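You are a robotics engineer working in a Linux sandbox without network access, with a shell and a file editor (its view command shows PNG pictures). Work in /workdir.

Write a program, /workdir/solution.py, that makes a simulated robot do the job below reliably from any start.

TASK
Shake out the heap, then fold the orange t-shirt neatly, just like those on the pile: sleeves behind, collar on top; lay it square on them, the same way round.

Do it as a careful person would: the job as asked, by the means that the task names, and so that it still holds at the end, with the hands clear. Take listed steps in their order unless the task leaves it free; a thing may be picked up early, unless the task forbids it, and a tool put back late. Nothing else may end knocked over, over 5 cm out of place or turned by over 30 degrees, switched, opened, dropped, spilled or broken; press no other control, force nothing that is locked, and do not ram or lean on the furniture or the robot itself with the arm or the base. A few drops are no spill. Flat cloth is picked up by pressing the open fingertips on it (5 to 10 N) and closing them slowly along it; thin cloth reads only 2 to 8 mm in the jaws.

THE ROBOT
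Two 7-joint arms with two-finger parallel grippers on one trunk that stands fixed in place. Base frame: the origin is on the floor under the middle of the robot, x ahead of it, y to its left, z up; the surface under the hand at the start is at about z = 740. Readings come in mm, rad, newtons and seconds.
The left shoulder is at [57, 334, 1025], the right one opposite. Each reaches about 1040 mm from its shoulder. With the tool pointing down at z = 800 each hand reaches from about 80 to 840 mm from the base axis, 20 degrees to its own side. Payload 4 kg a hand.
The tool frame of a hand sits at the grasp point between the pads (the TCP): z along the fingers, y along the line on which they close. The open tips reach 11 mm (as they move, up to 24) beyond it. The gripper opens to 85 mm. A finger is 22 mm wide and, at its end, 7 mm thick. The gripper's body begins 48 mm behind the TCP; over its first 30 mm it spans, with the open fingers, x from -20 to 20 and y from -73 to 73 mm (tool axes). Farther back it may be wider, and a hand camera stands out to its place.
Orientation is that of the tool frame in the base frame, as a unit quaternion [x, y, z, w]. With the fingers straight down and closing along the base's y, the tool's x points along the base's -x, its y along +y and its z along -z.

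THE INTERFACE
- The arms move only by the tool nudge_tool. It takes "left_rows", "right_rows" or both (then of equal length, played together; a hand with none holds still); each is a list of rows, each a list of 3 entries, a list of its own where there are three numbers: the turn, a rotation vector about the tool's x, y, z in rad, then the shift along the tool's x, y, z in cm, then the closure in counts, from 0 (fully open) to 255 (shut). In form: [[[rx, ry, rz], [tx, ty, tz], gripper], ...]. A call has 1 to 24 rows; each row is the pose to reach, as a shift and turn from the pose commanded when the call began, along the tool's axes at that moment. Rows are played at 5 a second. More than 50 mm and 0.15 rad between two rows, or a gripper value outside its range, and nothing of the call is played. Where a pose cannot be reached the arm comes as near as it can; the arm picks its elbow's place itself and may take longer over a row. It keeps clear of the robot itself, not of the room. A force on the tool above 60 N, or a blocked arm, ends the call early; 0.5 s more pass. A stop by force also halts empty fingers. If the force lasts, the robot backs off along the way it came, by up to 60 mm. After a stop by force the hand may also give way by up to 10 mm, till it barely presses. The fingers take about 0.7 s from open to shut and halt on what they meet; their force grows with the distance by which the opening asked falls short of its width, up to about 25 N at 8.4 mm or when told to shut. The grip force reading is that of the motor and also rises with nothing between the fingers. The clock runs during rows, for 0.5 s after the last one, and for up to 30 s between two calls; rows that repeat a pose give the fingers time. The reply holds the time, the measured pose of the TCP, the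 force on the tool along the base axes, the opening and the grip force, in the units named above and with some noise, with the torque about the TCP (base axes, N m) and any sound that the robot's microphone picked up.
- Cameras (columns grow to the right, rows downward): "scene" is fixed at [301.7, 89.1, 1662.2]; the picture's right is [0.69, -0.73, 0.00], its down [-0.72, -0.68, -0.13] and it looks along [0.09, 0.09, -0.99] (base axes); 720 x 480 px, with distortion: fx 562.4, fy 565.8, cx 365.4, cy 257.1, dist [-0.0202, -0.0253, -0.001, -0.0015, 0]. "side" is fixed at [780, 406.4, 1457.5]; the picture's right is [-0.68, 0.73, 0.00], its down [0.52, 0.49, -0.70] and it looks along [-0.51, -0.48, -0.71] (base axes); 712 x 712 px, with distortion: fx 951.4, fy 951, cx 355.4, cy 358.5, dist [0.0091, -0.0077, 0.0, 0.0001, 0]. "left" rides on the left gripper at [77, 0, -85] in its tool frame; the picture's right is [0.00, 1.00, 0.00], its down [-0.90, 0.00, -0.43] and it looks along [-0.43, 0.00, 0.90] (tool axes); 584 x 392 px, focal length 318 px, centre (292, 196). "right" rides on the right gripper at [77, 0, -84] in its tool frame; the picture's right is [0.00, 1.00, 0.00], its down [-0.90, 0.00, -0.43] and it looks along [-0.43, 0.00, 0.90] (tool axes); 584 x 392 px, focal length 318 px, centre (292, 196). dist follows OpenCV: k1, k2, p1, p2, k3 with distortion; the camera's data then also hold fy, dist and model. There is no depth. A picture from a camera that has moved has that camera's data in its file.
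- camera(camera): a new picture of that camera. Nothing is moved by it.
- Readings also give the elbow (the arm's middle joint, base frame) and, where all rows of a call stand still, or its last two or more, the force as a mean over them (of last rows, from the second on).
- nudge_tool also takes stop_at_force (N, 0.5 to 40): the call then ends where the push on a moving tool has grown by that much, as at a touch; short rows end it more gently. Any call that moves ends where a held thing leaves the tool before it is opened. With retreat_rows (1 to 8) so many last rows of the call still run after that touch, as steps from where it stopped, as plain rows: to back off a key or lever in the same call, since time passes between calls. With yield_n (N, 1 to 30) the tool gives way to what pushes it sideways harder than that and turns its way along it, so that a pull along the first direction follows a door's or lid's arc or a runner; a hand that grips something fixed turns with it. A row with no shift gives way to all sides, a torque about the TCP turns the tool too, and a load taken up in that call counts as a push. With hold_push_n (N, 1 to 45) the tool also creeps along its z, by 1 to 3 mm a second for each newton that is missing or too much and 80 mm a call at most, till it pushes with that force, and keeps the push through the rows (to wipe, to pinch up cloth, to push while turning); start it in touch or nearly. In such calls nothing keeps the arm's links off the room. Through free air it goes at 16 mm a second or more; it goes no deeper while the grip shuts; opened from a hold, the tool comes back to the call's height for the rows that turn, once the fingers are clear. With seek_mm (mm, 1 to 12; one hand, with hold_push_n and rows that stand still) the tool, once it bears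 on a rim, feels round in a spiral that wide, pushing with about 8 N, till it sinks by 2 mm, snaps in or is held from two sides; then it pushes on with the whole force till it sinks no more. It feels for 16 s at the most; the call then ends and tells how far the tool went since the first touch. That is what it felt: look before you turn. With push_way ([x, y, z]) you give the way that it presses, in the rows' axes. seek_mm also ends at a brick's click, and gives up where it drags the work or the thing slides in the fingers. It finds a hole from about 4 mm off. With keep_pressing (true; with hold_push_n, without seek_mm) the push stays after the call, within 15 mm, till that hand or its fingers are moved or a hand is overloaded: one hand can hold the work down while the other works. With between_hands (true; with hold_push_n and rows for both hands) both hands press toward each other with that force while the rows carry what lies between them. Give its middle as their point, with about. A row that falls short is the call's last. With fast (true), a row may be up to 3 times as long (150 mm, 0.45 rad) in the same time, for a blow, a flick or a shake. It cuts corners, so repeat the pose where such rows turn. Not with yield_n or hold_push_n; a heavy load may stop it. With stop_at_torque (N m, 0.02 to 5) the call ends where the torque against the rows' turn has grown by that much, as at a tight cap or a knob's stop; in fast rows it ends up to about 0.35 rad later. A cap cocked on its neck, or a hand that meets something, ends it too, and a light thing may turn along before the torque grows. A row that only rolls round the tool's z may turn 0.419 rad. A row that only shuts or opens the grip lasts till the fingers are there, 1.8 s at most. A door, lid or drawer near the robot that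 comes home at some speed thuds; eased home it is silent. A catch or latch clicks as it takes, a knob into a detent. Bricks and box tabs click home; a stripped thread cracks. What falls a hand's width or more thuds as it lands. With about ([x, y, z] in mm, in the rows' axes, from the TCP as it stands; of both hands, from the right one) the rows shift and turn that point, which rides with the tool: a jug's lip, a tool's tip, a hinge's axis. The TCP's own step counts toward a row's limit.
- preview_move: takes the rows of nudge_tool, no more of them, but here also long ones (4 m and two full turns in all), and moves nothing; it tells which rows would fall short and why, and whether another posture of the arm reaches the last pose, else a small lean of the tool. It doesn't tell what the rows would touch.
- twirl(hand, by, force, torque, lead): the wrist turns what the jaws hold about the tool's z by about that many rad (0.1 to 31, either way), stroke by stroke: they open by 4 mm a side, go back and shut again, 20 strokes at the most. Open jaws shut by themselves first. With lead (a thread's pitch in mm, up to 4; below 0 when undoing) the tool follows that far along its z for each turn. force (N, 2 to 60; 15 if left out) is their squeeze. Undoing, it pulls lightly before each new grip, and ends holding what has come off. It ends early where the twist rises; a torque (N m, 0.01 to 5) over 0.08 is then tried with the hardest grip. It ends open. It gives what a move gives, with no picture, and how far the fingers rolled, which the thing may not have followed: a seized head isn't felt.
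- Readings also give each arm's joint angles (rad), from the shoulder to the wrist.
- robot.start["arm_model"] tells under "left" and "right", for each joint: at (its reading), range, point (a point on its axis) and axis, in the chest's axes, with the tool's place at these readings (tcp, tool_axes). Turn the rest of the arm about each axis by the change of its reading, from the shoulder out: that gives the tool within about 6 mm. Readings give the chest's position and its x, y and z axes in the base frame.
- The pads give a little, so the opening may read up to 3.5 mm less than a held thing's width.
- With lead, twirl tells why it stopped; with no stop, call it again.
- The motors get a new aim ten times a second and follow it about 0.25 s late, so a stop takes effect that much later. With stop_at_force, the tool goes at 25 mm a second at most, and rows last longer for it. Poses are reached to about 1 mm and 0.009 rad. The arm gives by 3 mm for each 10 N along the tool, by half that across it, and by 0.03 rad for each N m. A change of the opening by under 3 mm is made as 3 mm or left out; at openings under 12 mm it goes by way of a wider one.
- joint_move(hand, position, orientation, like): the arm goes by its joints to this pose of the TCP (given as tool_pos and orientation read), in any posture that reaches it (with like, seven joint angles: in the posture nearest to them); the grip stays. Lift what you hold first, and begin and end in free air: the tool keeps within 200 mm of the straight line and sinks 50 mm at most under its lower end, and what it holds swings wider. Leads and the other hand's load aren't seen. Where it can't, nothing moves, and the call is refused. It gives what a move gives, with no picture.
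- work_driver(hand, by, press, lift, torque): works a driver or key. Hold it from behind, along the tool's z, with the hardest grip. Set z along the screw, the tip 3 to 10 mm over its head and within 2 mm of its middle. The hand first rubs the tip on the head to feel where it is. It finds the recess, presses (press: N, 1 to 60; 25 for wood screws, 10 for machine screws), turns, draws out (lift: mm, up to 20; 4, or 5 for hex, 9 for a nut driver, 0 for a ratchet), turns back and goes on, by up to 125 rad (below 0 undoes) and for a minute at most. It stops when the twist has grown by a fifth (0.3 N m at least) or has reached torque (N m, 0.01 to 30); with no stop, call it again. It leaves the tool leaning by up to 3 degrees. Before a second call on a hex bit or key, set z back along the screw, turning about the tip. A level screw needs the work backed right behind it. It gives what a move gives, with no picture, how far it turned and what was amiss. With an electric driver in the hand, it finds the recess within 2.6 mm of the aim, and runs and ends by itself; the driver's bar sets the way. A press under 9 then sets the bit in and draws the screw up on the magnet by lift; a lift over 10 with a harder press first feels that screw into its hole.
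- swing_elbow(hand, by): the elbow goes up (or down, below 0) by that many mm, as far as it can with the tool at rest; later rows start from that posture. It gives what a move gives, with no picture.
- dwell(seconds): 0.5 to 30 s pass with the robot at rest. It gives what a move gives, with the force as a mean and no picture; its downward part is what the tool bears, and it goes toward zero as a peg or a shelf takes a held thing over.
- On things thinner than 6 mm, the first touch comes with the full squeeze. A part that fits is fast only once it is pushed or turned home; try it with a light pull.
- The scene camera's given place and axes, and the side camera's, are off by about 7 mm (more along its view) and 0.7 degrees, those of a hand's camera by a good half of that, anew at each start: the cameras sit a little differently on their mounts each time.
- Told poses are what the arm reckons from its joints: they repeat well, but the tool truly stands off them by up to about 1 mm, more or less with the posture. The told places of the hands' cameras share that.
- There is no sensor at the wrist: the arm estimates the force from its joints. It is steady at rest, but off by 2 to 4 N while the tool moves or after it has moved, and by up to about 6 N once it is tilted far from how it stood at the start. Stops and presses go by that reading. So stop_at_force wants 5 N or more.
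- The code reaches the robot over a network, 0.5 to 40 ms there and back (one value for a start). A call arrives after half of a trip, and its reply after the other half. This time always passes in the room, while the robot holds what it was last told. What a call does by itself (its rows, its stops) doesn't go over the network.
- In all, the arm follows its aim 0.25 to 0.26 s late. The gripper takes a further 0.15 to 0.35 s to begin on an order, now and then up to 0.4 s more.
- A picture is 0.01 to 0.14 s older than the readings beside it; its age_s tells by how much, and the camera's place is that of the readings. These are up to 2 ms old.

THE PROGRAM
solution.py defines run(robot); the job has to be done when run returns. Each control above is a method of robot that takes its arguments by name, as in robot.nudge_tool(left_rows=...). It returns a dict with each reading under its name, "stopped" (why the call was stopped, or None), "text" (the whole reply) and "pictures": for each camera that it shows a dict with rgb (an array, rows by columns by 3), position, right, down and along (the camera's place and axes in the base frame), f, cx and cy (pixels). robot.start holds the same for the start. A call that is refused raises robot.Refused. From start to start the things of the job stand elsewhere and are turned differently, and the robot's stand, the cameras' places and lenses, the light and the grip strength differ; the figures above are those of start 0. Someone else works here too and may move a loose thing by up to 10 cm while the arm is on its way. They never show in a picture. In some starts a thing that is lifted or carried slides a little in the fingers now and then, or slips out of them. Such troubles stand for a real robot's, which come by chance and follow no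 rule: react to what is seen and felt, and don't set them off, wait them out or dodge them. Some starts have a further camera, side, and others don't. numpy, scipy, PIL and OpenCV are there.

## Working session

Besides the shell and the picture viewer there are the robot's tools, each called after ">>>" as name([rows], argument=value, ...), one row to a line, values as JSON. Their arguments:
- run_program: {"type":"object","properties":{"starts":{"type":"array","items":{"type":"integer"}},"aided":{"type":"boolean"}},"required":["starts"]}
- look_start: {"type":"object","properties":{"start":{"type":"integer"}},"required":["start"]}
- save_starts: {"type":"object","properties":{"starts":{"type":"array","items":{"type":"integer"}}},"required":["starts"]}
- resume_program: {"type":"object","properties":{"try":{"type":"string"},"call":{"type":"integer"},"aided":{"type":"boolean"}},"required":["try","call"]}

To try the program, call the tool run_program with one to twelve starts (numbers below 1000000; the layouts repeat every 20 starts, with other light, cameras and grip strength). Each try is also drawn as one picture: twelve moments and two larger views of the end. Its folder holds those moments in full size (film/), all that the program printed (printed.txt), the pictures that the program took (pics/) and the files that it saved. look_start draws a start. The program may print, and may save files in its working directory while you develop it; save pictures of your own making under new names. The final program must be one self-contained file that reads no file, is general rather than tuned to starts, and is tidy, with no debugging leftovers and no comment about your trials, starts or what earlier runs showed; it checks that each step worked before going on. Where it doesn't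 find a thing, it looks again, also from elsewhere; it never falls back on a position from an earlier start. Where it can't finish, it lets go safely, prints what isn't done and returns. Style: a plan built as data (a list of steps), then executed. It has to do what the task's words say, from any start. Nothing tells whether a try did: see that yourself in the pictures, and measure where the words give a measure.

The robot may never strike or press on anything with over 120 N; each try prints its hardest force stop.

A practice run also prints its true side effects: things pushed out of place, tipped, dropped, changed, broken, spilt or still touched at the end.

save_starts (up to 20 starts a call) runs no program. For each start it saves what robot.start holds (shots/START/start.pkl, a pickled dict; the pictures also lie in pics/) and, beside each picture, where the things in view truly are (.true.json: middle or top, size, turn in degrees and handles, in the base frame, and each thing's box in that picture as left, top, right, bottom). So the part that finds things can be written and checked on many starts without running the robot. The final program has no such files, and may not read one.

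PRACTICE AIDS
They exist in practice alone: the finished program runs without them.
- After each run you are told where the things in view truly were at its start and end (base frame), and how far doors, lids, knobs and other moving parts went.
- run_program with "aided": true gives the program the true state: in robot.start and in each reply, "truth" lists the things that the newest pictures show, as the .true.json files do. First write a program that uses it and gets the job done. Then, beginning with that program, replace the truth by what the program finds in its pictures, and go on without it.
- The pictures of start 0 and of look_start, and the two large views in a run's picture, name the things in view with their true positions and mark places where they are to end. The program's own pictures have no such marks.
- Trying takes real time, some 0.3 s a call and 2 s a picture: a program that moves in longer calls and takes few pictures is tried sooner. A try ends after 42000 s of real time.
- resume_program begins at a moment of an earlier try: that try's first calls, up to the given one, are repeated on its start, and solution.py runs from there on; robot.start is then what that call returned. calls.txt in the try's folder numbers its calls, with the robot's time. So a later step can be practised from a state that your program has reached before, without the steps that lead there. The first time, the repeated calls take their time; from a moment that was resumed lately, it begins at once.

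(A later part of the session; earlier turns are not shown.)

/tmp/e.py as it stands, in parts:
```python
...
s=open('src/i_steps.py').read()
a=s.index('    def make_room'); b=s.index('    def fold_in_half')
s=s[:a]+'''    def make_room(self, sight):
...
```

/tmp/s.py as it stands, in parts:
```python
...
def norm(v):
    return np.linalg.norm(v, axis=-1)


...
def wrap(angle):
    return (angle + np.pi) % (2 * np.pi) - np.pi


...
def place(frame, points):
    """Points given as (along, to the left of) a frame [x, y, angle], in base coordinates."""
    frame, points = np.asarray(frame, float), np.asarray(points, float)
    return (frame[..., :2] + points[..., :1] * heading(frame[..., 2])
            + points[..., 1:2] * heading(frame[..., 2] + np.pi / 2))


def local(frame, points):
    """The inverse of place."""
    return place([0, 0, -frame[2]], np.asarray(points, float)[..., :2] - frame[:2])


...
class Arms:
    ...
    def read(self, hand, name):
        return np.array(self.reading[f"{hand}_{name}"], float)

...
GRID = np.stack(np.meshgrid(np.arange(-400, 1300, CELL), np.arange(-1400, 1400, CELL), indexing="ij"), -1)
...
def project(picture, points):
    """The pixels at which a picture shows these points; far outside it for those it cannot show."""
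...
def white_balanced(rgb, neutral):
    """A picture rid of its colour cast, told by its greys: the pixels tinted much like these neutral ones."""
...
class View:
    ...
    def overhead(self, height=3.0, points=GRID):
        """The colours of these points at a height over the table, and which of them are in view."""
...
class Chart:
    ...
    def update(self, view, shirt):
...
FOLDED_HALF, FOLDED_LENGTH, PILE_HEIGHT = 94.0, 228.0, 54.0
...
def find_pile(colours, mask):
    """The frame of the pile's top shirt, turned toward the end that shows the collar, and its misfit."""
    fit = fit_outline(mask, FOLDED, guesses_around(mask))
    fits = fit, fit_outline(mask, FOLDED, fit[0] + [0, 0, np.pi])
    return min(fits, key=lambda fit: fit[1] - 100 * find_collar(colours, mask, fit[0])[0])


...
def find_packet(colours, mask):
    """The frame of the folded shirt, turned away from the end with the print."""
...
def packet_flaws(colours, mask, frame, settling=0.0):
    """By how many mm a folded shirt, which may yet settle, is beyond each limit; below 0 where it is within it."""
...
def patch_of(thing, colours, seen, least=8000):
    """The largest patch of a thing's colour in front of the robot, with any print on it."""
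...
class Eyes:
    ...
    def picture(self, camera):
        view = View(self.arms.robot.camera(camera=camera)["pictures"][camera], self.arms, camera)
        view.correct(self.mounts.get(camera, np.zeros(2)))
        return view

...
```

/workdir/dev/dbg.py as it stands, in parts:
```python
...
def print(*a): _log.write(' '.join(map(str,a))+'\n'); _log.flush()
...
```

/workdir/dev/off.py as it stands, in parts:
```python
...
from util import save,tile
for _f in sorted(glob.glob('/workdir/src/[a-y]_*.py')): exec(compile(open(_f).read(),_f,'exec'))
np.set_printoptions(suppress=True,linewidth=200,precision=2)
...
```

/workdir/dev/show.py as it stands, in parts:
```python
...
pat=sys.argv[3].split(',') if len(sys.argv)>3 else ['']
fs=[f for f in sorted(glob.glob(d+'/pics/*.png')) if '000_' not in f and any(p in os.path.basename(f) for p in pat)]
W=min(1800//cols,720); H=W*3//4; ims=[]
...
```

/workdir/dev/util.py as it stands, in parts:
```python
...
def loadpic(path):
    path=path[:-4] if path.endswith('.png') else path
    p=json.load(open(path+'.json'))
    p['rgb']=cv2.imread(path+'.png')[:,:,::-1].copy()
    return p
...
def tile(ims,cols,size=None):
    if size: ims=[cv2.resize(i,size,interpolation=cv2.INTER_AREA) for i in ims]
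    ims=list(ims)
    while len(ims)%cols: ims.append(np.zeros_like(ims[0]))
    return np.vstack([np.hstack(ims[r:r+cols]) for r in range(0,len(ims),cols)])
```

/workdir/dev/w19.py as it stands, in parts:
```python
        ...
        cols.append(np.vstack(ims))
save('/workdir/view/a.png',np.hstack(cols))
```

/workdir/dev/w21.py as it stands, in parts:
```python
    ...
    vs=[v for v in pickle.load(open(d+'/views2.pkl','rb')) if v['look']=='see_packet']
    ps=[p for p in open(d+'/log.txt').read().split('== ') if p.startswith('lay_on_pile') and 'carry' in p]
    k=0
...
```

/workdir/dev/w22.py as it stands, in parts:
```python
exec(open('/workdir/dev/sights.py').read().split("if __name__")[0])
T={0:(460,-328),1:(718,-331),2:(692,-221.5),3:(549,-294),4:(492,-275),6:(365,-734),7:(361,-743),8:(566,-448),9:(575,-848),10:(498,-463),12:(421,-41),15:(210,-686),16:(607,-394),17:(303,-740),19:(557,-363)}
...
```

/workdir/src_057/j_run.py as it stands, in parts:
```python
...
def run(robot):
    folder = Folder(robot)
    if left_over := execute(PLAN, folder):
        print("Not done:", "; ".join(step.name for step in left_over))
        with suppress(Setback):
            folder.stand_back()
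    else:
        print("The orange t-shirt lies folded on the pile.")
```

```bash
cd /workdir; ls runs/057_start241 runs/057_start241/film; ls runs/057_start241/pics | tail; cat runs/057_start241/pics/$(ls runs/057_start241/pics | grep json | tail -1); tail -5 runs/057_start241/calls.txt; cat dev/util.py; ls dev
```

```text
runs/057_start241:
calls.txt
film
film.png
pics
printed.txt
solution.py

runs/057_start241/film:
00_0s.png
01_28s.png
02_40s.png
03_88s.png
04_112s.png
05_130s.png
06_165s.png
07_188s.png
08_227s.png
09_298s.png
10_335s.png
11_381s.png
150_right.json
150_right.png
152_right.json
152_right.png
156_right.json
156_right.png
163_right.json
163_right.png
170_right.json
170_right.png
{"position": [636.9, -333.9, 1190.9], "right": [-0.0006, -1.0, -0.004], "down": [-1.0, 0.0006, -0.0024], "along": [0.0024, 0.004, -1.0], "f": 317.7, "cx": 292.0, "cy": 196.0, "age_s": 0.041}139 370.3 s nudge_tool
140 375.2 s nudge_tool
141 377.4 s nudge_tool
142 377.4 s camera
143 380.6 s nudge_tool
import numpy as np, cv2, pickle, json, glob
def project(pic, P):
    P=np.asarray(P,float)
    d=P-np.asarray(pic['position'],float)
    x=d@np.asarray(pic['right']); y=d@np.asarray(pic['down']); z=d@np.asarray(pic['along'])
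    zz=np.where(z>1,z,np.nan)
    x=x/zz; y=y/zz
    if 'dist' in pic:
        k1,k2,p1,p2,k3=pic['dist']
        r2=x*x+y*y
        r2=np.where(r2<1.2,r2,np.nan)
        g=1+k1*r2+k2*r2**2+k3*r2**3
        x,y=x*g+2*p1*x*y+p2*(r2+2*x*x), y*g+p1*(r2+2*y*y)+2*p2*x*y
    return np.stack([pic['f']*x+pic['cx'], pic.get('fy',pic['f'])*y+pic['cy']],-1)
def topview(pic,x0,x1,y0,y1,z=740,res=2.0):
    xs=np.arange(x1,x0,-res); ys=np.arange(y1,y0,-res)
    X,Y=np.meshgrid(xs,ys,indexing='ij')
    uv=project(pic,np.stack([X,Y,np.full_like(X,z)],-1))
    uv=np.nan_to_num(uv,nan=-10).astype(np.float32)
    return cv2.remap(pic['rgb'],uv[...,0],uv[...,1],cv2.INTER_LINEAR)
def loadpic(path):
    path=path[:-4] if path.endswith('.png') else path
    p=json.load(open(path+'.json'))
    p['rgb']=cv2.imread(path+'.png')[:,:,::-1].copy()
    return p
def save(path,rgb): cv2.imwrite(path,np.ascontiguousarray(rgb[:,:,::-1]))
def tile(ims,cols,size=None):
    if size: ims=[cv2.resize(i,size,interpolation=cv2.INTER_AREA) for i in ims]
    ims=list(ims)
    while len(ims)%cols: ims.append(np.zeros_like(ims[0]))
    return np.vstack([np.hstack(ims[r:r+cols]) for r in range(0,len(ims),cols)])
b.sh
brief.py
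callof.py
charts.py
dbg.py
dbg_old.py
e1.py
e10.py
e11.py
e12.py
e13.py
e14.py
e15.py
e16.py
e17.py
e2.py
e3.py
e4.py
e5.py
e6.py
e7.py
e8.py
e9.py
ed.py
f.sh
finals.py
five.py
g1.py
g2.py
g3.py
h1.py
h2.py
h3.py
h4.py
h5.py
h6.py
k1.py
k2.py
k3.py
k4.py
k5.py
k6.py
k7.py
k8.py
kin.py
lab.py
lax.py
lay20.py
layouts.py
lib0.py
lib1.py
lib1b.py
mk.sh
mkl.sh
none.py
off.py
p0.py
p1.py
p2.py
p3.py
p4.py
p5.py
p6.py
pk.py
r.sh
room.py
s1.py
seq.py
sh.py
shots.py
show.py
sights.py
stages.py
strips.py
t1.py
t2.py
t3.py
three.py
top.py
two.py
unused.py
util.py
v1.py
v2.py
v3.py
w1.py
w10.py
w11.py
w12.py
w13.py
w14.py
w15.py
w16.py
w17.py
w18.py
w19.py
w2.py
w20.py
w21.py
w22.py
w3.py
w4.py
w5.py
w6.py
w7.py
w8.py
w9.py
x1.py
x2.py
x3.py
x4.py
x5.py
x6.py
x7.py
x8.py
y1.py
z1.py
z2.py
```

View /workdir/runs/057_start242/film.png

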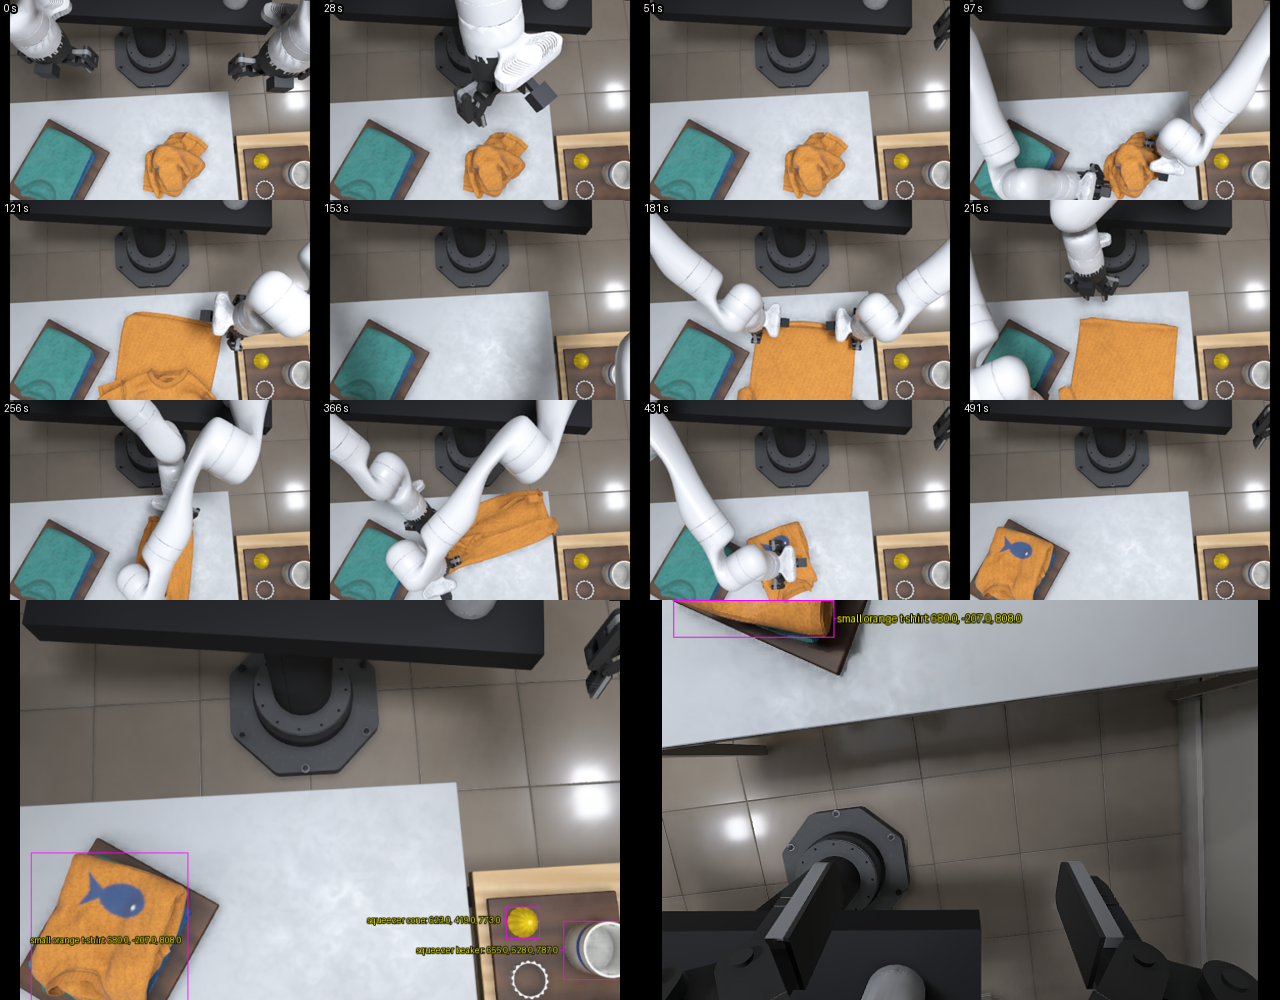

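```bash
cd /workdir && cat > dev/fin.py <<'EOF'
import sys,glob,cv2,numpy as np; sys.path.insert(0,'/workdir/dev')
from util import tile,loadpic
ns={}; exec(''.join(open(f).read() for f in sorted(glob.glob('/workdir/src/[a-y]_*.py'))),ns); globals().update(ns)
class V(View):
    def __init__(s,p):
        s.picture={k:np.asarray(v) for k,v in p.items()}; s.clear=np.ones(p['rgb'].shape[:2],np.uint8)
        neutral=np.zeros(p['rgb'].shape[:2],bool); neutral[-60:,:]=p['rgb'][-60:].max(-1)<90
        s.picture['rgb']=white_balanced(p['rgb'],neutral)
ims=[]
for d in sorted(glob.glob(f'/workdir/runs/{sys.argv[1]}_*')):
    fs=sorted(glob.glob(d+'/pics/*.png'),key=lambda f:int(f.split('/')[-1].split('_')[0]))
    last=V(loadpic(fs[-1])); col,seen=last.overhead(PILE_HEIGHT+10); m=patch_of('shirt',col,seen)
    pile=None
    for f in fs[::-1]:
        if 'scene' in f or 'side' in f: continue
        v=V(loadpic(f)); c,s=v.overhead(PILE_HEIGHT-10); t=patch_of('pile',c,s,30000)
        if t is None or norm(v.picture['position']-last.picture['position'])>60: continue
        pile,mis=find_pile(c,t); pc=local(pile,GRID[t]); break
    try:
        fr=find_packet(col,m); cells=local(pile,GRID[m]); own=np.ptp(local(fr,GRID[m]),axis=0)
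        print(d[-3:],'off',local(pile,fr).round(),'turn %.1f'%np.degrees(wrap(fr[2]-pile[2])),'size',own.round(),'pile',np.ptp(pc,axis=0).round(),
          'edges top,left,fold,right',np.r_[cells.max(0)-pc.max(0),pc.min(0)-cells.min(0)].round(),'flaws',np.round(list(packet_flaws(col,m,fr).values())))
    except Exception as e: print(d[-3:],'ERR',e)
    if pile is None: continue
    g=np.stack(np.meshgrid(np.arange(160,-160,-1.),np.arange(160,-160,-1.),indexing='ij'),-1)
    im=np.clip(last.overhead(PILE_HEIGHT+10,place(pile,g))[0],0,255).astype(np.uint8)[:,:,::-1].copy()
    cv2.rectangle(im,(160-94,160-114),(160+94,160+114),(0,255,0),1); cv2.putText(im,d[-3:],(2,18),0,0.6,(0,0,255),2); ims.append(im)
cv2.imwrite('/workdir/view/a.png',tile(ims,4))
EOF
python dev/fin.py 057
```

```text
240 off [ 2. -5.] turn 4.2 size [224. 196.] pile [218. 180.] edges top,left,fold,right [ 7. 10.  4. 12.] flaws [-21. -17. -23.  -8. -30. -25.]
241 off [-7. -6.] turn 9.1 size [224. 198.] pile [219. 183.] edges top,left,fold,right [-2. 14. 15. 21.] flaws [-21. -15. -25.  -9. -25. -17.]
242 off [-3.  7.] turn 9.3 size [222. 188.] pile [217. 180.] edges top,left,fold,right [-9. 13. 13.  8.] flaws [-19. -25. -16. -10. -23. -17.]
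243 off [ 1. -2.] turn 2.1 size [230. 199.] pile [224. 185.] edges top,left,fold,right [2. 5. 3. 9.] flaws [-23. -14. -29.  -9. -33. -23.]
244 off [ 1. -1.] turn -1.1 size [226. 193.] pile [220. 182.] edges top,left,fold,right [5. 4. 2. 7.] flaws [-23. -20. -27. -13. -23. -23.]
247 off [ 2. -0.] turn 3.3 size [239. 201.] pile [223. 182.] edges top,left,fold,right [13. 16.  6. 12.] flaws [-14. -12. -28.  -8. -33. -23.]
251 off [ 4. -3.] turn -1.8 size [227. 202.] pile [224. 186.] edges top,left,fold,right [ 7.  8. -5. 11.] flaws [-24. -11. -33. -11. -36. -19.]
252 off [ 1. -2.] turn -1.1 size [226. 185.] pile [220. 182.] edges top,left,fold,right [ 4. -0.  2.  5.] flaws [-23. -28. -17. -12. -25. -23.]
253 off [2. 6.] turn -2.4 size [226. 201.] pile [218. 181.] edges top,left,fold,right [ 8. 15.  2.  6.] flaws [-23. -12. -33. -12. -23. -17.]
255 off [7. 5.] turn -7.5 size [223. 202.] pile [217. 178.] edges top,left,fold,right [ 3. 26. -7. 13.] flaws [-20. -11. -34. -10. -26. -23.]
257 off [ 4. -0.] turn -4.9 size [226. 201.] pile [220. 181.] edges top,left,fold,right [12. 15.  0. 13.] flaws [-23. -12. -34. -13. -19. -17.]
258 off [  4. -10.] turn -0.1 size [224. 204.] pile [216. 178.] edges top,left,fold,right [ 8.  1.  1. 25.] flaws [-21.  -9. -34.  -9. -16. -25.]
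```

View /workdir/view/a.png

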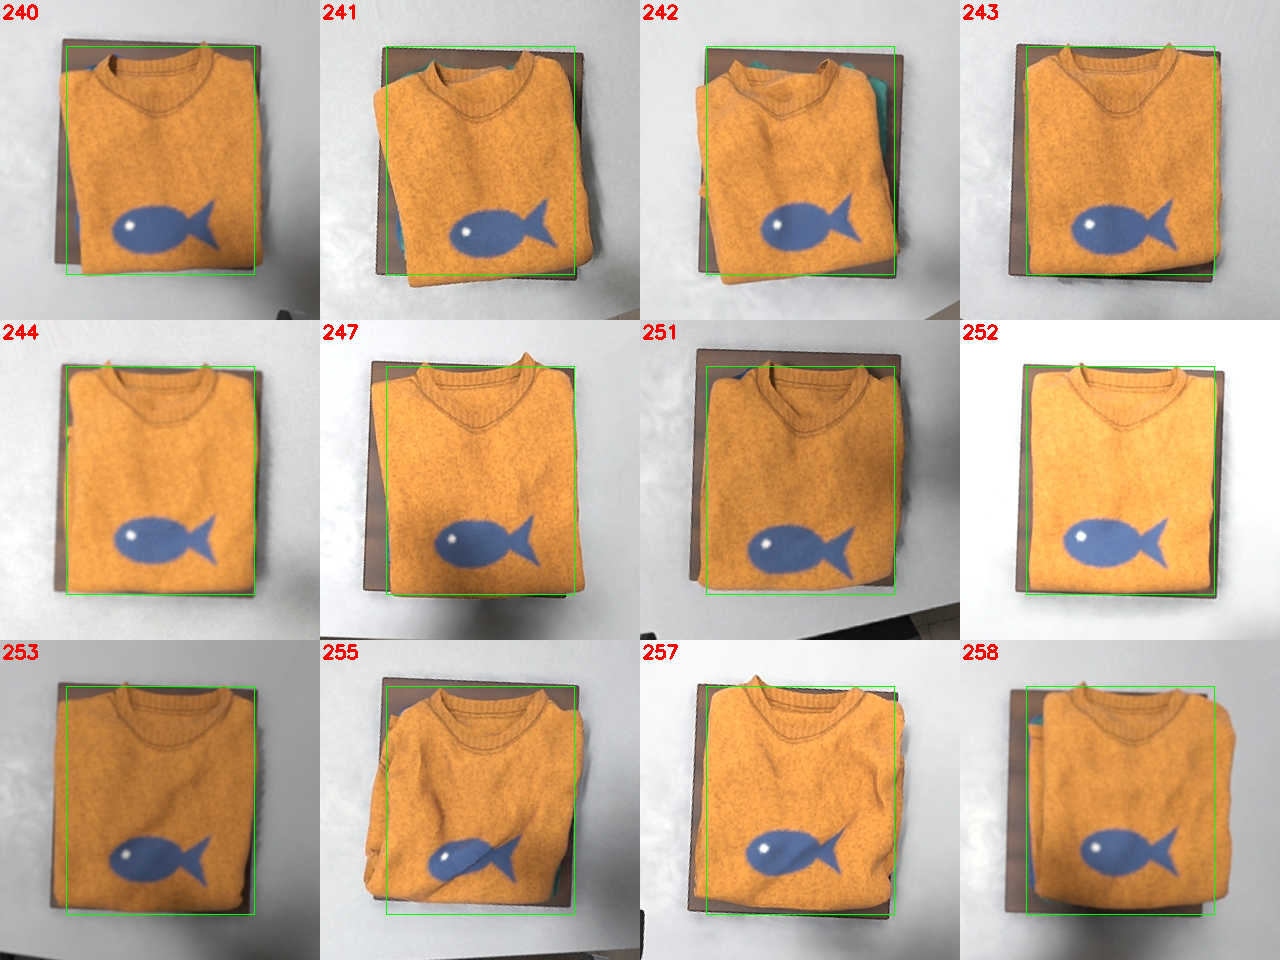

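```bash
cd /workdir && cat > dev/fin2.py <<'EOF'
import sys,glob,cv2,numpy as np,pickle; sys.path.insert(0,'/workdir/dev')
exec(open('/workdir/dev/fin.py').read().split('ims=[]')[0])
from multiprocessing import Pool
def one(d):
  try:
    fs=[f for f in sorted(glob.glob(d+'/pics/*.png'),key=lambda f:int(f.split('/')[-1].split('_')[0])) if 'scene' not in f and 'side' not in f]
    if 'lies folded' not in open(d+'/printed.txt').read()+(open(d+'/log.txt').read() if glob.glob(d+'/log.txt') else ''): return
    last=V(loadpic(fs[-1])); col,seen=last.overhead(PILE_HEIGHT+10); m=patch_of('shirt',col,seen); fr=find_packet(col,m)
    k=max(i for i,f in enumerate(fs) if loadpic(f)['position'][2]<1060)
    hov=loadpic(fs[k]); z=0.903*np.array(hov['along'])-0.43*np.array(hov['down']); x=-0.43*np.array(hov['along'])-0.903*np.array(hov['down'])
    c,s=V(loadpic(fs[k-1])).overhead(12); pm=patch_of('shirt',c,s); pk=find_packet(c,pm)
    for f in fs[k-2::-1]:
        v=V(loadpic(f)); c,s=v.overhead(PILE_HEIGHT-10); t=patch_of('pile',c,s,30000)
        if t is None or norm(v.picture['position']-last.picture['position'])>60: continue
        pile,mis=find_pile(c,t); break
    a,l=local(pile,pk); side=np.sign(l); rot=np.r_[0,0,pile[2]]
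    return dict(d=d[-12:],hand=fs[k].split('_')[-1][0],side=side,a=a,l=abs(l),t0=np.degrees(wrap(pk[2]-pile[2])),lean=local(rot,z),cam=local(rot,x)[0],t=np.degrees(wrap(fr[2]-pile[2])),off=local(pile,fr),pile=pile,pk=pk,size=np.ptp(local(pk,GRID[pm]),axis=0),cen=local(pk,GRID[pm].mean(0)))
  except Exception as e: print(d,'ERR',e)
ds=[d for r in sys.argv[1:] for d in sorted(glob.glob(f'/workdir/runs/{r}_*'))]
R=[r for r in Pool(4).map(one,ds) if r]; pickle.dump(R,open('/tmp/turns.pkl','wb'))
for r in sorted(R,key=lambda r:r['lean'][0]): print(r['d'],r['hand'],'side %2d along %4.0f left %4.0f t0 %5.1f lean %5.2f cam %5.2f | side*turn %5.1f off'%(r['side'],r['a'],r['l'],r['t0'],r['lean'][0],r['cam'],r['side']*r['t']),(r['off']*[1,r['side']]).round(),r['size'].round(),r['cen'].round())
EOF
nproc; python dev/fin2.py 050 051 052 053 054 055 057
```

```text
2
057_start252 r side  1 along   10 left  292 t0   2.9 lean -0.31 cam  0.95 | side*turn  -1.1 off [ 1. -2.] [223. 175.] [-3. -1.]
055_start235 r side  1 along   -4 left  292 t0   0.2 lean -0.30 cam  0.95 | side*turn  -3.9 off [6. 5.] [249. 196.] [-10.   0.]
050_start151 r side  1 along    1 left  286 t0   0.1 lean -0.30 cam  0.95 | side*turn   1.1 off [-0.  0.] [223. 187.] [-5. -2.]
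054_start205 r side  1 along   -4 left  286 t0  -1.2 lean -0.29 cam  0.96 | side*turn   1.3 off [ 1. 10.] [244. 194.] [-11.  -0.]
057_start253 r side  1 along   -2 left  296 t0  -1.1 lean -0.29 cam  0.96 | side*turn  -2.4 off [2. 6.] [235. 185.] [-7. -1.]
057_start251 r side  1 along    5 left  287 t0  -1.0 lean -0.29 cam  0.96 | side*turn  -1.8 off [ 4. -3.] [227. 193.] [-5.  0.]
050_start147 r side  1 along    1 left  286 t0  -2.9 lean -0.29 cam  0.96 | side*turn  -0.1 off [ 2. -3.] [227. 178.] [-8. -1.]
054_start215 r side  1 along    1 left  284 t0  -3.1 lean -0.28 cam  0.96 | side*turn  -0.6 off [7. 1.] [230. 186.] [-6.  1.]
057_start255 r side  1 along   -0 left  285 t0  -4.7 lean -0.28 cam  0.95 | side*turn  -7.5 off [7. 5.] [233. 189.] [-8. -2.]
054_start208 r side  1 along   -2 left  288 t0  -1.3 lean -0.27 cam  0.96 | side*turn   1.8 off [-1. -5.] [229. 179.] [-3.  0.]
057_start243 r side  1 along   -3 left  293 t0   3.4 lean -0.01 cam  1.00 | side*turn   2.1 off [ 1. -2.] [226. 190.] [-5. -0.]
054_start218 l side  1 along    1 left  282 t0   3.7 lean -0.01 cam  1.00 | side*turn   0.4 off [ 5. -5.] [220. 184.] [-3.  0.]
057_start258 l side  1 along   -4 left  292 t0   3.0 lean -0.01 cam  1.00 | side*turn  -0.1 off [  4. -10.] [230. 198.] [-6. -2.]
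054_start200 r side  1 along    9 left  294 t0   2.7 lean -0.01 cam  1.00 | side*turn   1.2 off [ 2. -6.] [225. 184.] [-5. -1.]
057_start247 r side  1 along    1 left  290 t0   1.0 lean -0.01 cam  1.00 | side*turn   3.3 off [ 2. -0.] [239. 185.] [-5. -1.]
055_start232 r side  1 along    3 left  287 t0   2.8 lean -0.01 cam  1.00 | side*turn   5.7 off [-2. -7.] [228. 185.] [-7. -0.]
055_start223 r side  1 along   12 left  287 t0   2.3 lean -0.01 cam  1.00 | side*turn   5.4 off [-6. -1.] [234. 182.] [-6. -0.]
050_start150 r side  1 along    3 left  288 t0   0.1 lean -0.00 cam  1.00 | side*turn   0.3 off [-1. -6.] [235. 189.] [-6. -0.]
054_start207 r side  1 along    0 left  290 t0  -0.5 lean -0.00 cam  1.00 | side*turn   5.3 off [-4. -1.] [220. 180.] [-5.  0.]
050_start158 l side  1 along   10 left  287 t0   0.6 lean -0.00 cam  1.00 | side*turn   0.5 off [ 1. -9.] [238. 180.] [-7. -0.]
055_start230 r side  1 along    6 left  288 t0  -1.2 lean -0.00 cam  1.00 | side*turn   0.6 off [ 2. -1.] [229. 187.] [-5.  1.]
055_start236 r side  1 along   -1 left  292 t0   0.2 lean -0.00 cam  1.00 | side*turn   4.0 off [-5. -9.] [240. 187.] [-5. -0.]
055_start224 l side  1 along    2 left  300 t0  -0.1 lean -0.00 cam  1.00 | side*turn  -4.6 off [ 7. -9.] [231. 172.] [-6. -1.]
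054_start203 r side  1 along   11 left  284 t0   0.8 lean -0.00 cam  1.00 | side*turn  -1.0 off [ 0. -1.] [218. 184.] [-4. -0.]
054_start219 r side  1 along   -1 left  294 t0  -0.1 lean  0.00 cam  1.00 | side*turn   2.5 off [-2. -4.] [229. 183.] [-5.  1.]
055_start238 l side  1 along    0 left  289 t0  -1.1 lean  0.00 cam  1.00 | side*turn  -2.3 off [ 3. -8.] [236. 189.] [-7.  0.]
050_start146 r side  1 along   -6 left  287 t0  -0.5 lean  0.00 cam  1.00 | side*turn   2.6 off [-3. -4.] [233. 183.] [-7. -2.]
057_start240 r side  1 along    3 left  285 t0  -0.2 lean  0.00 cam  1.00 | side*turn   4.2 off [ 2. -5.] [219. 178.] [-5. -1.]
050_start124 r side  1 along   18 left  284 t0   0.1 lean  0.00 cam  1.00 | side*turn   1.3 off [ 1. -8.] [232. 196.] [-4. -1.]
050_start153 r side  1 along    4 left  290 t0  -1.7 lean  0.01 cam  1.00 | side*turn   2.8 off [ 3. -3.] [238. 186.] [-8.  0.]
057_start257 r side  1 along   -2 left  286 t0  -1.9 lean  0.01 cam  1.00 | side*turn  -4.9 off [ 4. -0.] [242. 192.] [-10.   0.]
057_start244 r side  1 along   -1 left  291 t0  -0.7 lean  0.01 cam  1.00 | side*turn  -1.1 off [ 1. -1.] [224. 187.] [-7.  0.]
054_start217 r side  1 along   -6 left  290 t0  -2.2 lean  0.01 cam  1.00 | side*turn   1.8 off [-0. -6.] [229. 187.] [-7. -0.]
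050_start157 r side  1 along    2 left  289 t0  -3.7 lean  0.01 cam  1.00 | side*turn   3.6 off [-4. -3.] [231. 187.] [-8.  0.]
055_start234 r side  1 along    1 left  289 t0  -3.7 lean  0.01 cam  1.00 | side*turn  -1.1 off [0. 0.] [228. 195.] [-8. -1.]
050_start149 r side  1 along   -3 left  285 t0  -3.5 lean  0.01 cam  1.00 | side*turn  -1.3 off [ 2. -7.] [230. 180.] [-11.  -0.]
055_start229 r side  1 along    2 left  290 t0  -4.5 lean  0.01 cam  1.00 | side*turn   1.9 off [-2. -7.] [233. 183.] [-7. -1.]
055_start226 r side  1 along   -1 left  286 t0  -3.9 lean  0.01 cam  1.00 | side*turn   1.5 off [ 2. -5.] [234. 187.] [-6. -1.]
050_start154 r side  1 along   -0 left  284 t0  -2.2 lean  0.01 cam  1.00 | side*turn  -0.3 off [ 1. -2.] [227. 181.] [-6. -1.]
057_start241 r side  1 along   -7 left  285 t0  -0.8 lean  0.16 cam  0.99 | side*turn   9.1 off [-7. -6.] [224. 187.] [-5. -0.]
055_start221 r side  1 along    0 left  291 t0  -1.3 lean  0.18 cam  0.98 | side*turn   8.8 off [-9. -4.] [234. 189.] [-6. -0.]
054_start202 l side  1 along   -5 left  293 t0   1.8 lean  0.47 cam  0.88 | side*turn   2.5 off [0. 0.] [230. 192.] [-4. -0.]
057_start242 l side  1 along    2 left  286 t0   2.6 lean  0.47 cam  0.88 | side*turn   9.3 off [-3.  7.] [226. 181.] [-8. -2.]
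055_start222 l side  1 along    1 left  296 t0   2.3 lean  0.47 cam  0.88 | side*turn   0.9 off [-1.  1.] [221. 186.] [-3. -1.]
```

```bash
cd /workdir && cat > dev/fin3.py <<'EOF'
import sys,glob,cv2,numpy as np,pickle; sys.path.insert(0,'/workdir/dev')
exec(open('/workdir/dev/fin.py').read().split('ims=[]')[0])
n=int(sys.argv[1]); ims=[]; S=int(sys.argv[2])
for d in sys.argv[3:]:
    d=glob.glob(f'/workdir/runs/*{d}')[-1]; row=[]
    fs=[f for f in sorted(glob.glob(d+'/pics/*.png'),key=lambda f:int(f.split('/')[-1].split('_')[0])) if 'scene' not in f and 'side' not in f]
    for f in fs[::-1]:
        p=loadpic(f)
        if p['position'][2]<1100: continue
        v=V(p); c,s=v.overhead(12); m=patch_of('shirt',c,s)
        if m is None: continue
        mid=GRID[m].mean(0)
        if norm(project(v.picture,np.r_[mid,750])-[292,196])>75: continue
        R=max(np.ptp(GRID[m],axis=0))/2+20
        g=np.stack(np.meshgrid(np.linspace(R,-R,S),np.linspace(R,-R,S),indexing='ij'),-1)
        im=np.clip(v.overhead(12,mid+g)[0],0,255).astype(np.uint8)[:,:,::-1].copy(); cv2.putText(im,d[-3:]+' '+f.split('/')[-1][:5],(2,14),0,0.45,(0,0,255),1); row.insert(0,im)
        if len(row)==n: break
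    ims+=row
cv2.imwrite('/workdir/view/a.png',tile(ims,min(n,1600//S)))
EOF
python dev/fin3.py 10 300 start255 start257
```

```text
(no output)
```

View /workdir/view/a.png

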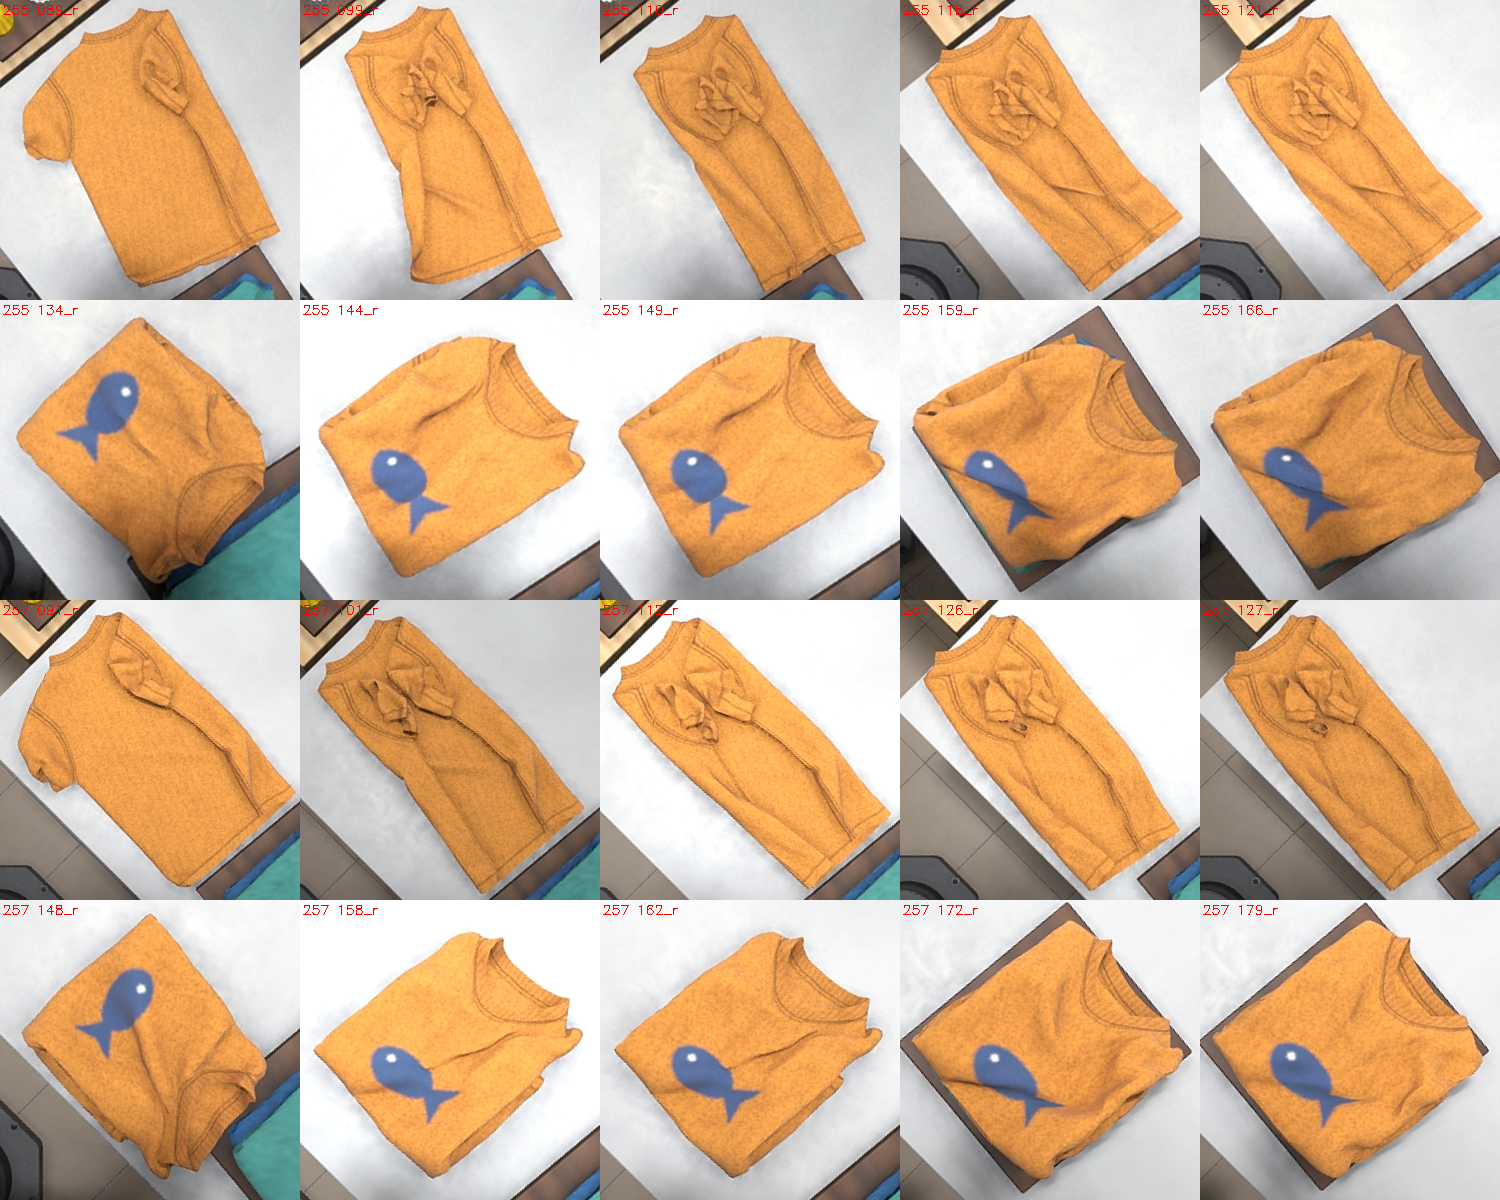

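```bash
cd /workdir && cat dev/w22.py dev/w20.py dev/dbg.py dev/lab.py dev/z2.py dev/none.py; python dev/fin3.py 6 260 054_start215 054_start217 055_start235 050_start157 057_start258
```

```text
exec(open('/workdir/dev/sights.py').read().split("if __name__")[0])
T={0:(460,-328),1:(718,-331),2:(692,-221.5),3:(549,-294),4:(492,-275),6:(365,-734),7:(361,-743),8:(566,-448),9:(575,-848),10:(498,-463),12:(421,-41),15:(210,-686),16:(607,-394),17:(303,-740),19:(557,-363)}
R=np.load('/tmp/R.npy'); X=[]
for r in R:
    if r[0] not in T: continue
    d=[d for d in sorted(glob.glob(f'/workdir/runs/*_start{int(r[1])}')) if int(d.split('/')[-1][:3]) in (44,45,50,54,55)][-1]
    pile=pickle.load(open(d+'/state.pkl','rb'))[2]; e=-local(pile,T[r[0]])
    X.append([*e,*r[13:],r[3],r[4],r[5],r[6],r[11],r[12]]); print(int(r[1]),e.round(),r[13:].round(),end='; ')
X=np.array(X); print(); print(X.mean(0),X.std(0),sep='\n'); print(np.corrcoef(X.T)[2:5])
exec(open('/workdir/dev/sights.py').read().split("if __name__")[0])
ims=[]
for r in sys.argv[1].split(','):
    n,s=r.split('/'); d=f'/workdir/runs/{int(n):03d}_start{s}'
    cache=d+'/chart_mr.pkl'
    if not os.path.exists(cache) or os.environ.get('F'):
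        c=Chart(); shirt=np.zeros(GRID.shape[:2],bool)
        for v in pickle.load(open(d+'/views2.pkl','rb'))[2:]:
            if not (v['look'] or v['tag']=='survey') or v['camera'] not in HANDS: continue
            v=asview(v)
            if v.look and v.look!='see_pile' or not shirt.any():
                m=patch_of('shirt',*v.overhead(3)); shirt=shirt if m is None else m
            c.update(v,shirt)
            if v.tag=='make_room': break
        pickle.dump((c.room,c.to_things,c.to_edge,v.__dict__),open(cache,'wb'))
    c=Chart(); c.room,c.to_things,c.to_edge,v=pickle.load(open(cache,'rb')); v=asview(v); f=v.frame
    col,seen=v.overhead(0); col[~seen]*=0.3; col[np.abs(c.to_edge)<3]=(0,255,0); col[np.abs(c.to_things)<3]=(255,0,0); im=up(col)
    t=time.time(); S=strip_places(c,f); print(s,f'stay {half_cost(f,c,10):.1f} {time.time()-t:.0f}s')
    for i,(k,g) in enumerate(S[:1]):
        cost,job=share_out(half_tracks(g,c),14,c)
        print(f'   {k:.1f}',(g-f).round(2),f'half {half_cost(g,c):.1f} arms {cost:.1f} hem {room_beyond_hem(g,c):.0f} over',sample(c.to_edge,place(g,lattice([0,100],[-85,85]))).min().round(),*[f'{s[:3]} {norm(follow(h,t[1],*s[:3])[4:6]):.2f}>{norm(follow(h,t[-2],*s[:3])[4:6]):.2f}' for h,(t,s) in (job or {}).items()])
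        cv2.polylines(im,[px(place(g,[(0,88),(0,-88),(410,-88),(432,0),(410,88)]))],True,(0,0,255),1)
    x,y=px(place(f,(215,0))); im=np.ascontiguousarray(im[y-200:y+200,x-200:x+200]); cv2.putText(im,s,(3,18),0,0.6,(255,255,0),2); ims.append(im)
save('/workdir/view/'+os.environ.get('O','a')+'.png',tile(ims,4))


import time, pickle
_log=open('log.txt','w'); _t=[time.time()]
def print(*a): _log.write(' '.join(map(str,a))+'\n'); _log.flush()
np.set_printoptions(suppress=True,linewidth=200,precision=2)
def show(arms,tag=''):
    l=arms.reading; t=time.time(); d=t-_t[0]; _t[0]=t
    print(f'[{d:3.0f}]',tag,'t',l['time_s'],*[f"{h[0]} p{np.round(arms.pose(h)[:3]).astype(int)} F{l[h+'_ft_force']} w{l[h+'_width']}" for h in HANDS])
def shirt_truth(rep):
    t=rep.get('truth')
    if isinstance(t,dict): t=t.get('things',t)
    for k in t or []:
        if 'orange' in k['name']: return k
_views=[]; _tag=['']; _F=[]
def _picture(self,camera):
    rep=self.arms.robot.camera(camera=camera); v=View(rep['pictures'][camera],self.arms,camera); v.correct(self.mounts.get(camera,np.zeros(2)))
    v.truth=shirt_truth(rep); v.tag=_tag[0]; v.camera=camera; v.tip=self.arms.pose(camera) if camera in HANDS else None; v.look=None; _views.append(v.__dict__); return v
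Eyes.picture=_picture
_move=Arms.move
def _logged(self,paths,fast=False,**k):
    r=_move(self,paths,fast,**k); m={h:round(self.miss(h,np.atleast_2d(p)[-1])) for h,p in paths.items()}
    if r or max(m.values())>14: print('   !move',r and r.split(';')[0],m,'fast' if fast or k else '',*[self.read(h,'joint angles') for h in paths])
    return r
Arms.move=_logged
def _traced(name):
    f=globals()[name]
    def g(arms,*a,**k):
        try: return f(arms,*a,**k)
        finally: show(arms,name)
    globals()[name]=g
for _n in ('approach','press','pinch','carry','shake','let_go','stretch','put_down'): _traced(_n)
_approach=approach
def approach(arms,job):
    print('JOB',*[f"{h[0]} {t[0,:2].round()} {s} lean {norm(follow(h,t[1],*s[:3])[4:6]):.2f}>{norm(follow(h,t[-2],*s[:3])[4:6]):.2f}" for h,(t,s) in job.items()]); _approach(arms,job)
_cheapest=cheapest
def cheapest(options,purpose):
    r=_cheapest(options,purpose); print('cost',round(min(o[0] for o in options if o[1]),1),purpose,*r[1:]); return r
_find_shirt=find_shirt
def find_shirt(m,*g):
    r=_find_shirt(m,*g); a=np.array([20,60,100,160,220,280,330,370]); print('flat',r[0],r[1],r[2],'L',edge(m,r[0],a,1),'R',edge(m,r[0],a,-1)); return r
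_find_hem=find_hem
def find_hem(m):
    r=_find_hem(m); print('NOTE hem',round(float(r[1]),1)); return r
_judge=Folder.judge
def _judged(self,flaws,**k):
    print('NOTE',str([int(round(v)) for v in flaws.values()]).replace(' ',''))
    if len(flaws)>5: print('on pile',local(self.pile,self.frame).round(),round(np.degrees(wrap(self.frame[2]-self.pile[2])),1))
    _judge(self,flaws,**k)
Folder.judge=_judged
def _noted(name):
    f=getattr(Folder,name)
    def g(self,*a,**k):
        if name.startswith('see'):
            try: return f(self,*a,**k)
            finally: _views[-1].update(look=name,frame=None if self.frame is None else self.frame.copy(),pile=self.pile)
        print('NOTE',name); return f(self,*a,**k)
    g.__name__=name; setattr(Folder,name,g)
for _n in ('untangle','gather','see_shirt','see_flat','see_packet','see_pile'): _noted(_n)
def _step(s):
    def look(F):
        _F[:]=[F]; _tag[0]=s.act.__name__; print('==',_tag[0]); return getattr(F,s.look.__name__)()
    return Step(s.name,look,s.act)
PLAN=[_step(s) for s in PLAN]
_run=run
def run(robot):
    try: _run(robot)
    finally:
        F=_F[0]; pickle.dump((F.chart.room,F.chart.to_things,F.pile,F.chart.to_edge),open('state.pkl','wb'))
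        for v in _views: v['picture']=dict(v['picture'],rgb=cv2.imencode('.png',v['picture']['rgb'])[1]); v['clear']=cv2.imencode('.png',v['clear'])[1]
        pickle.dump(_views,open('views2.pkl','wb'))

import os,glob,re
def restore(robot,run,tag,i=0):
    F=Folder.__new__(Folder); F.arms=A=Arms(robot)
    for h in HANDS:
        w=float(A.read(h,'width')); A.opening[h]=0.0 if w<14 else min(w,OPEN)
    E=F.eyes=Eyes.__new__(Eyes); E.arms=A; F.chart=E.chart=Chart(); E.chart.update=lambda *a:None
    F.chart.room,F.chart.to_things,F.pile,F.chart.to_edge=pickle.load(open(f'/workdir/runs/{run}/state.pkl','rb'))
    vs=pickle.load(open(f'/workdir/runs/{run}/views2.pkl','rb')); E.mounts={}
    for v in vs:
        if v['camera'] in HANDS: v['off']=tool_axes(v['tip']).T@(v['picture']['position']-tcp_of(v['tip']))
    for h in HANDS:
        w=[v for v in vs if v['camera']==h]; d=tool_axes(w[-1]['tip'])@(w[-1]['off']-w[0]['off']); E.mounts[h]=np.array([d@w[-1]['picture']['right'],d@w[-1]['picture']['down']])
    dd=[v for v in vs if v['tag']==tag and v['look'] and v['look']!='see_pile'][i]
    v=View.__new__(View); v.__dict__.update(dd); v.picture['rgb']=cv2.imdecode(v.picture['rgb'],-1); v.clear=cv2.imdecode(v.clear,-1)
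    col,seen=v.overhead(5); sight=Sight(col,patch_of('shirt',col,seen)); F.frame,F.pile=v.frame,v.pile
    E.places={'pile':F.pile[:2],'shirt':GRID[sight.mask].mean(0)}; E.shirt=sight.mask; E.sights={}; E.check_unmoved=lambda *a:None
    F.places={}; F.open_sides=[]; F.creases=[]; F.doubled=False; F.leeway=-2; F.last_held=np.zeros((1,2)); _F[:]=[F]
    return F,sight
_shots=[]
def shot(arms,cam,tag='',at=None,half=170):
    p=arms.robot.camera(camera=cam)['pictures'][cam]; im=p['rgb']
    if at is not None:
        p={k:np.asarray(v) for k,v in p.items()}; c=project(p,np.array(at,float)); r=half*p['f']/((at-p['position'])@p['along'])
        im=cv2.warpAffine(im,np.array([[150/r,0,150-c[0]*150/r],[0,150/r,150-c[1]*150/r]]),(300,300),flags=cv2.INTER_CUBIC)
    im=np.ascontiguousarray(im[...,::-1]); cv2.putText(im,tag,(5,20),0,0.6,(0,0,255),2)
    cv2.imwrite(f'shot{len(_shots):02d}.png',im); _shots.append(im); show(arms,tag)
def watch_pose(eye,target):
    d=np.array(target,float)-eye; way=bearing(d); lean=np.arctan2(norm(d[:2]),-d[2])+CAMERA_TILT
    pose=np.r_[eye,way,lean*heading(way),OPEN]; pose[:3]+=tool_axes(pose)@(UP*tip_length(OPEN)-CAMERA_ON_TOOL); return pose
def steps(F,*idx):
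    for i in idx: PLAN[i].act(F,PLAN[i].look(F))
def start_no(robot):
    c=np.array(robot.start['chest position']); 
    return None
_judge=lambda *a,**k: None
def hshot(A,t):
    for h in HANDS: shot(A,h,h[0]+' '+t,A.pose(h)[:3],95)
def arc2(frame, start, end, inward, opening, landing, brush, steps, skew=0.0, mirror=1.0, tilt=-0.35):
    start, end, time = np.array(start, float), np.array(end, float), np.linspace(0, 1, steps + 1)[1:]
    ridge, part = inward - ACROSS, 0.25 * (1 - np.cos(np.pi * time)) + 0.5 * time
    heights = 2 + landing * time + 0.41 * norm(end - start) * np.sin(np.pi * time)
    last=skew*(1-2*mirror)
    return track_in(frame, [[*(start - opening / 2 * heading(inward+skew)), -1, ridge+skew, opening, 1, 0.07],
                            [*start, 1.5, ridge+skew, 0, 1, 0.07]]
                    + [[*(start + p * (end - start)), h, ridge+skew*(1-2*p*mirror), 0, 0, tilt * p] for p, h in zip(part, heights)]
                    + [[*(end + brush * heading(inward+last)), 36, ridge+last, 22, 0, tilt]])
def half2(frame,start,end,skews,mirror):
    along, out = SHOULDER_GRIP
    return [arc2(frame, (along, start + side * out), (HALF_END, end + side * out), np.pi, 48, 16, 38, 10, side*s, mirror) for side,s in zip((1, -1),skews)]
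def pshot(F,tag,h=12):
    sight=F.see_packet(h); v=View.__new__(View); v.__dict__.update(_views[-1]); k=np.arange(165,-165,-1.1)[:300]
    f=F.pile if h>60 else F.frame
    col,_=v.overhead(h,place(f,np.stack(np.meshgrid(k,k,indexing='ij'),-1))); im=np.ascontiguousarray(np.clip(col,0,255).astype(np.uint8)[...,::-1])
    cv2.putText(im,tag,(5,20),0,0.6,(0,0,255),2); cv2.imwrite(f'shot{len(_shots):02d}.png',im); _shots.append(im)
    print('NOTE',tag,[int(x) for x in packet_flaws(*sight,F.frame).values()]); return sight
def fshot(F,tag):
    sight=F.eyes.find('shirt',5); F.frame,m,F.open_sides=find_shirt(sight.mask,F.frame,F.creases); v=View.__new__(View); v.__dict__.update(_views[-1]); k=np.linspace(250,-250,300)
    f=np.r_[place(F.frame,(215,0)),F.frame[2]]
    col,_=v.overhead(5,place(f,np.stack(np.meshgrid(k,k,indexing='ij'),-1))); im=np.ascontiguousarray(np.clip(col,0,255).astype(np.uint8)[...,::-1])
    cv2.putText(im,f'{tag} {m:.1f}',(5,20),0,0.6,(0,0,255),2); cv2.imwrite(f'shot{len(_shots):02d}.png',im); _shots.append(im); return sight
def hshot(A,t,hands=HANDS):
    for h in hands: shot(A,h,h[0]+' '+t,A.pose(h)[:3],95)
_judge=lambda *a,**k: None
def topz(A,cam):
    k=shirt_truth(A.robot.camera(camera=cam)); return k and (k['top_z'],k['centre'])
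def oblique(F,hand,tag,rel):
    A=F.arms; t=np.r_[F.pile[:2],810]; A.travel(hand,watch_pose(np.r_[place(F.pile,rel),950],t),slack=400); shot(A,hand,tag,t,140); print('NOTE',tag,topz(A,hand))
def pat(F,hand,at,ridge,z=None,force=6):
    A=F.arms; pose=np.r_[place(F.pile,at),865,F.pile[2]+ridge,0,0,60]
    A.move({hand:pose},fast=True); A.move({hand:[raised(pose,-r) for r in range(20,62,5)]},stop_at_force=force); print('NOTE pat',at,A.pose(hand)[2],A.read(hand,'ft_force')); A.move({hand:pose}); print('NOTE',topz(A,hand))
```

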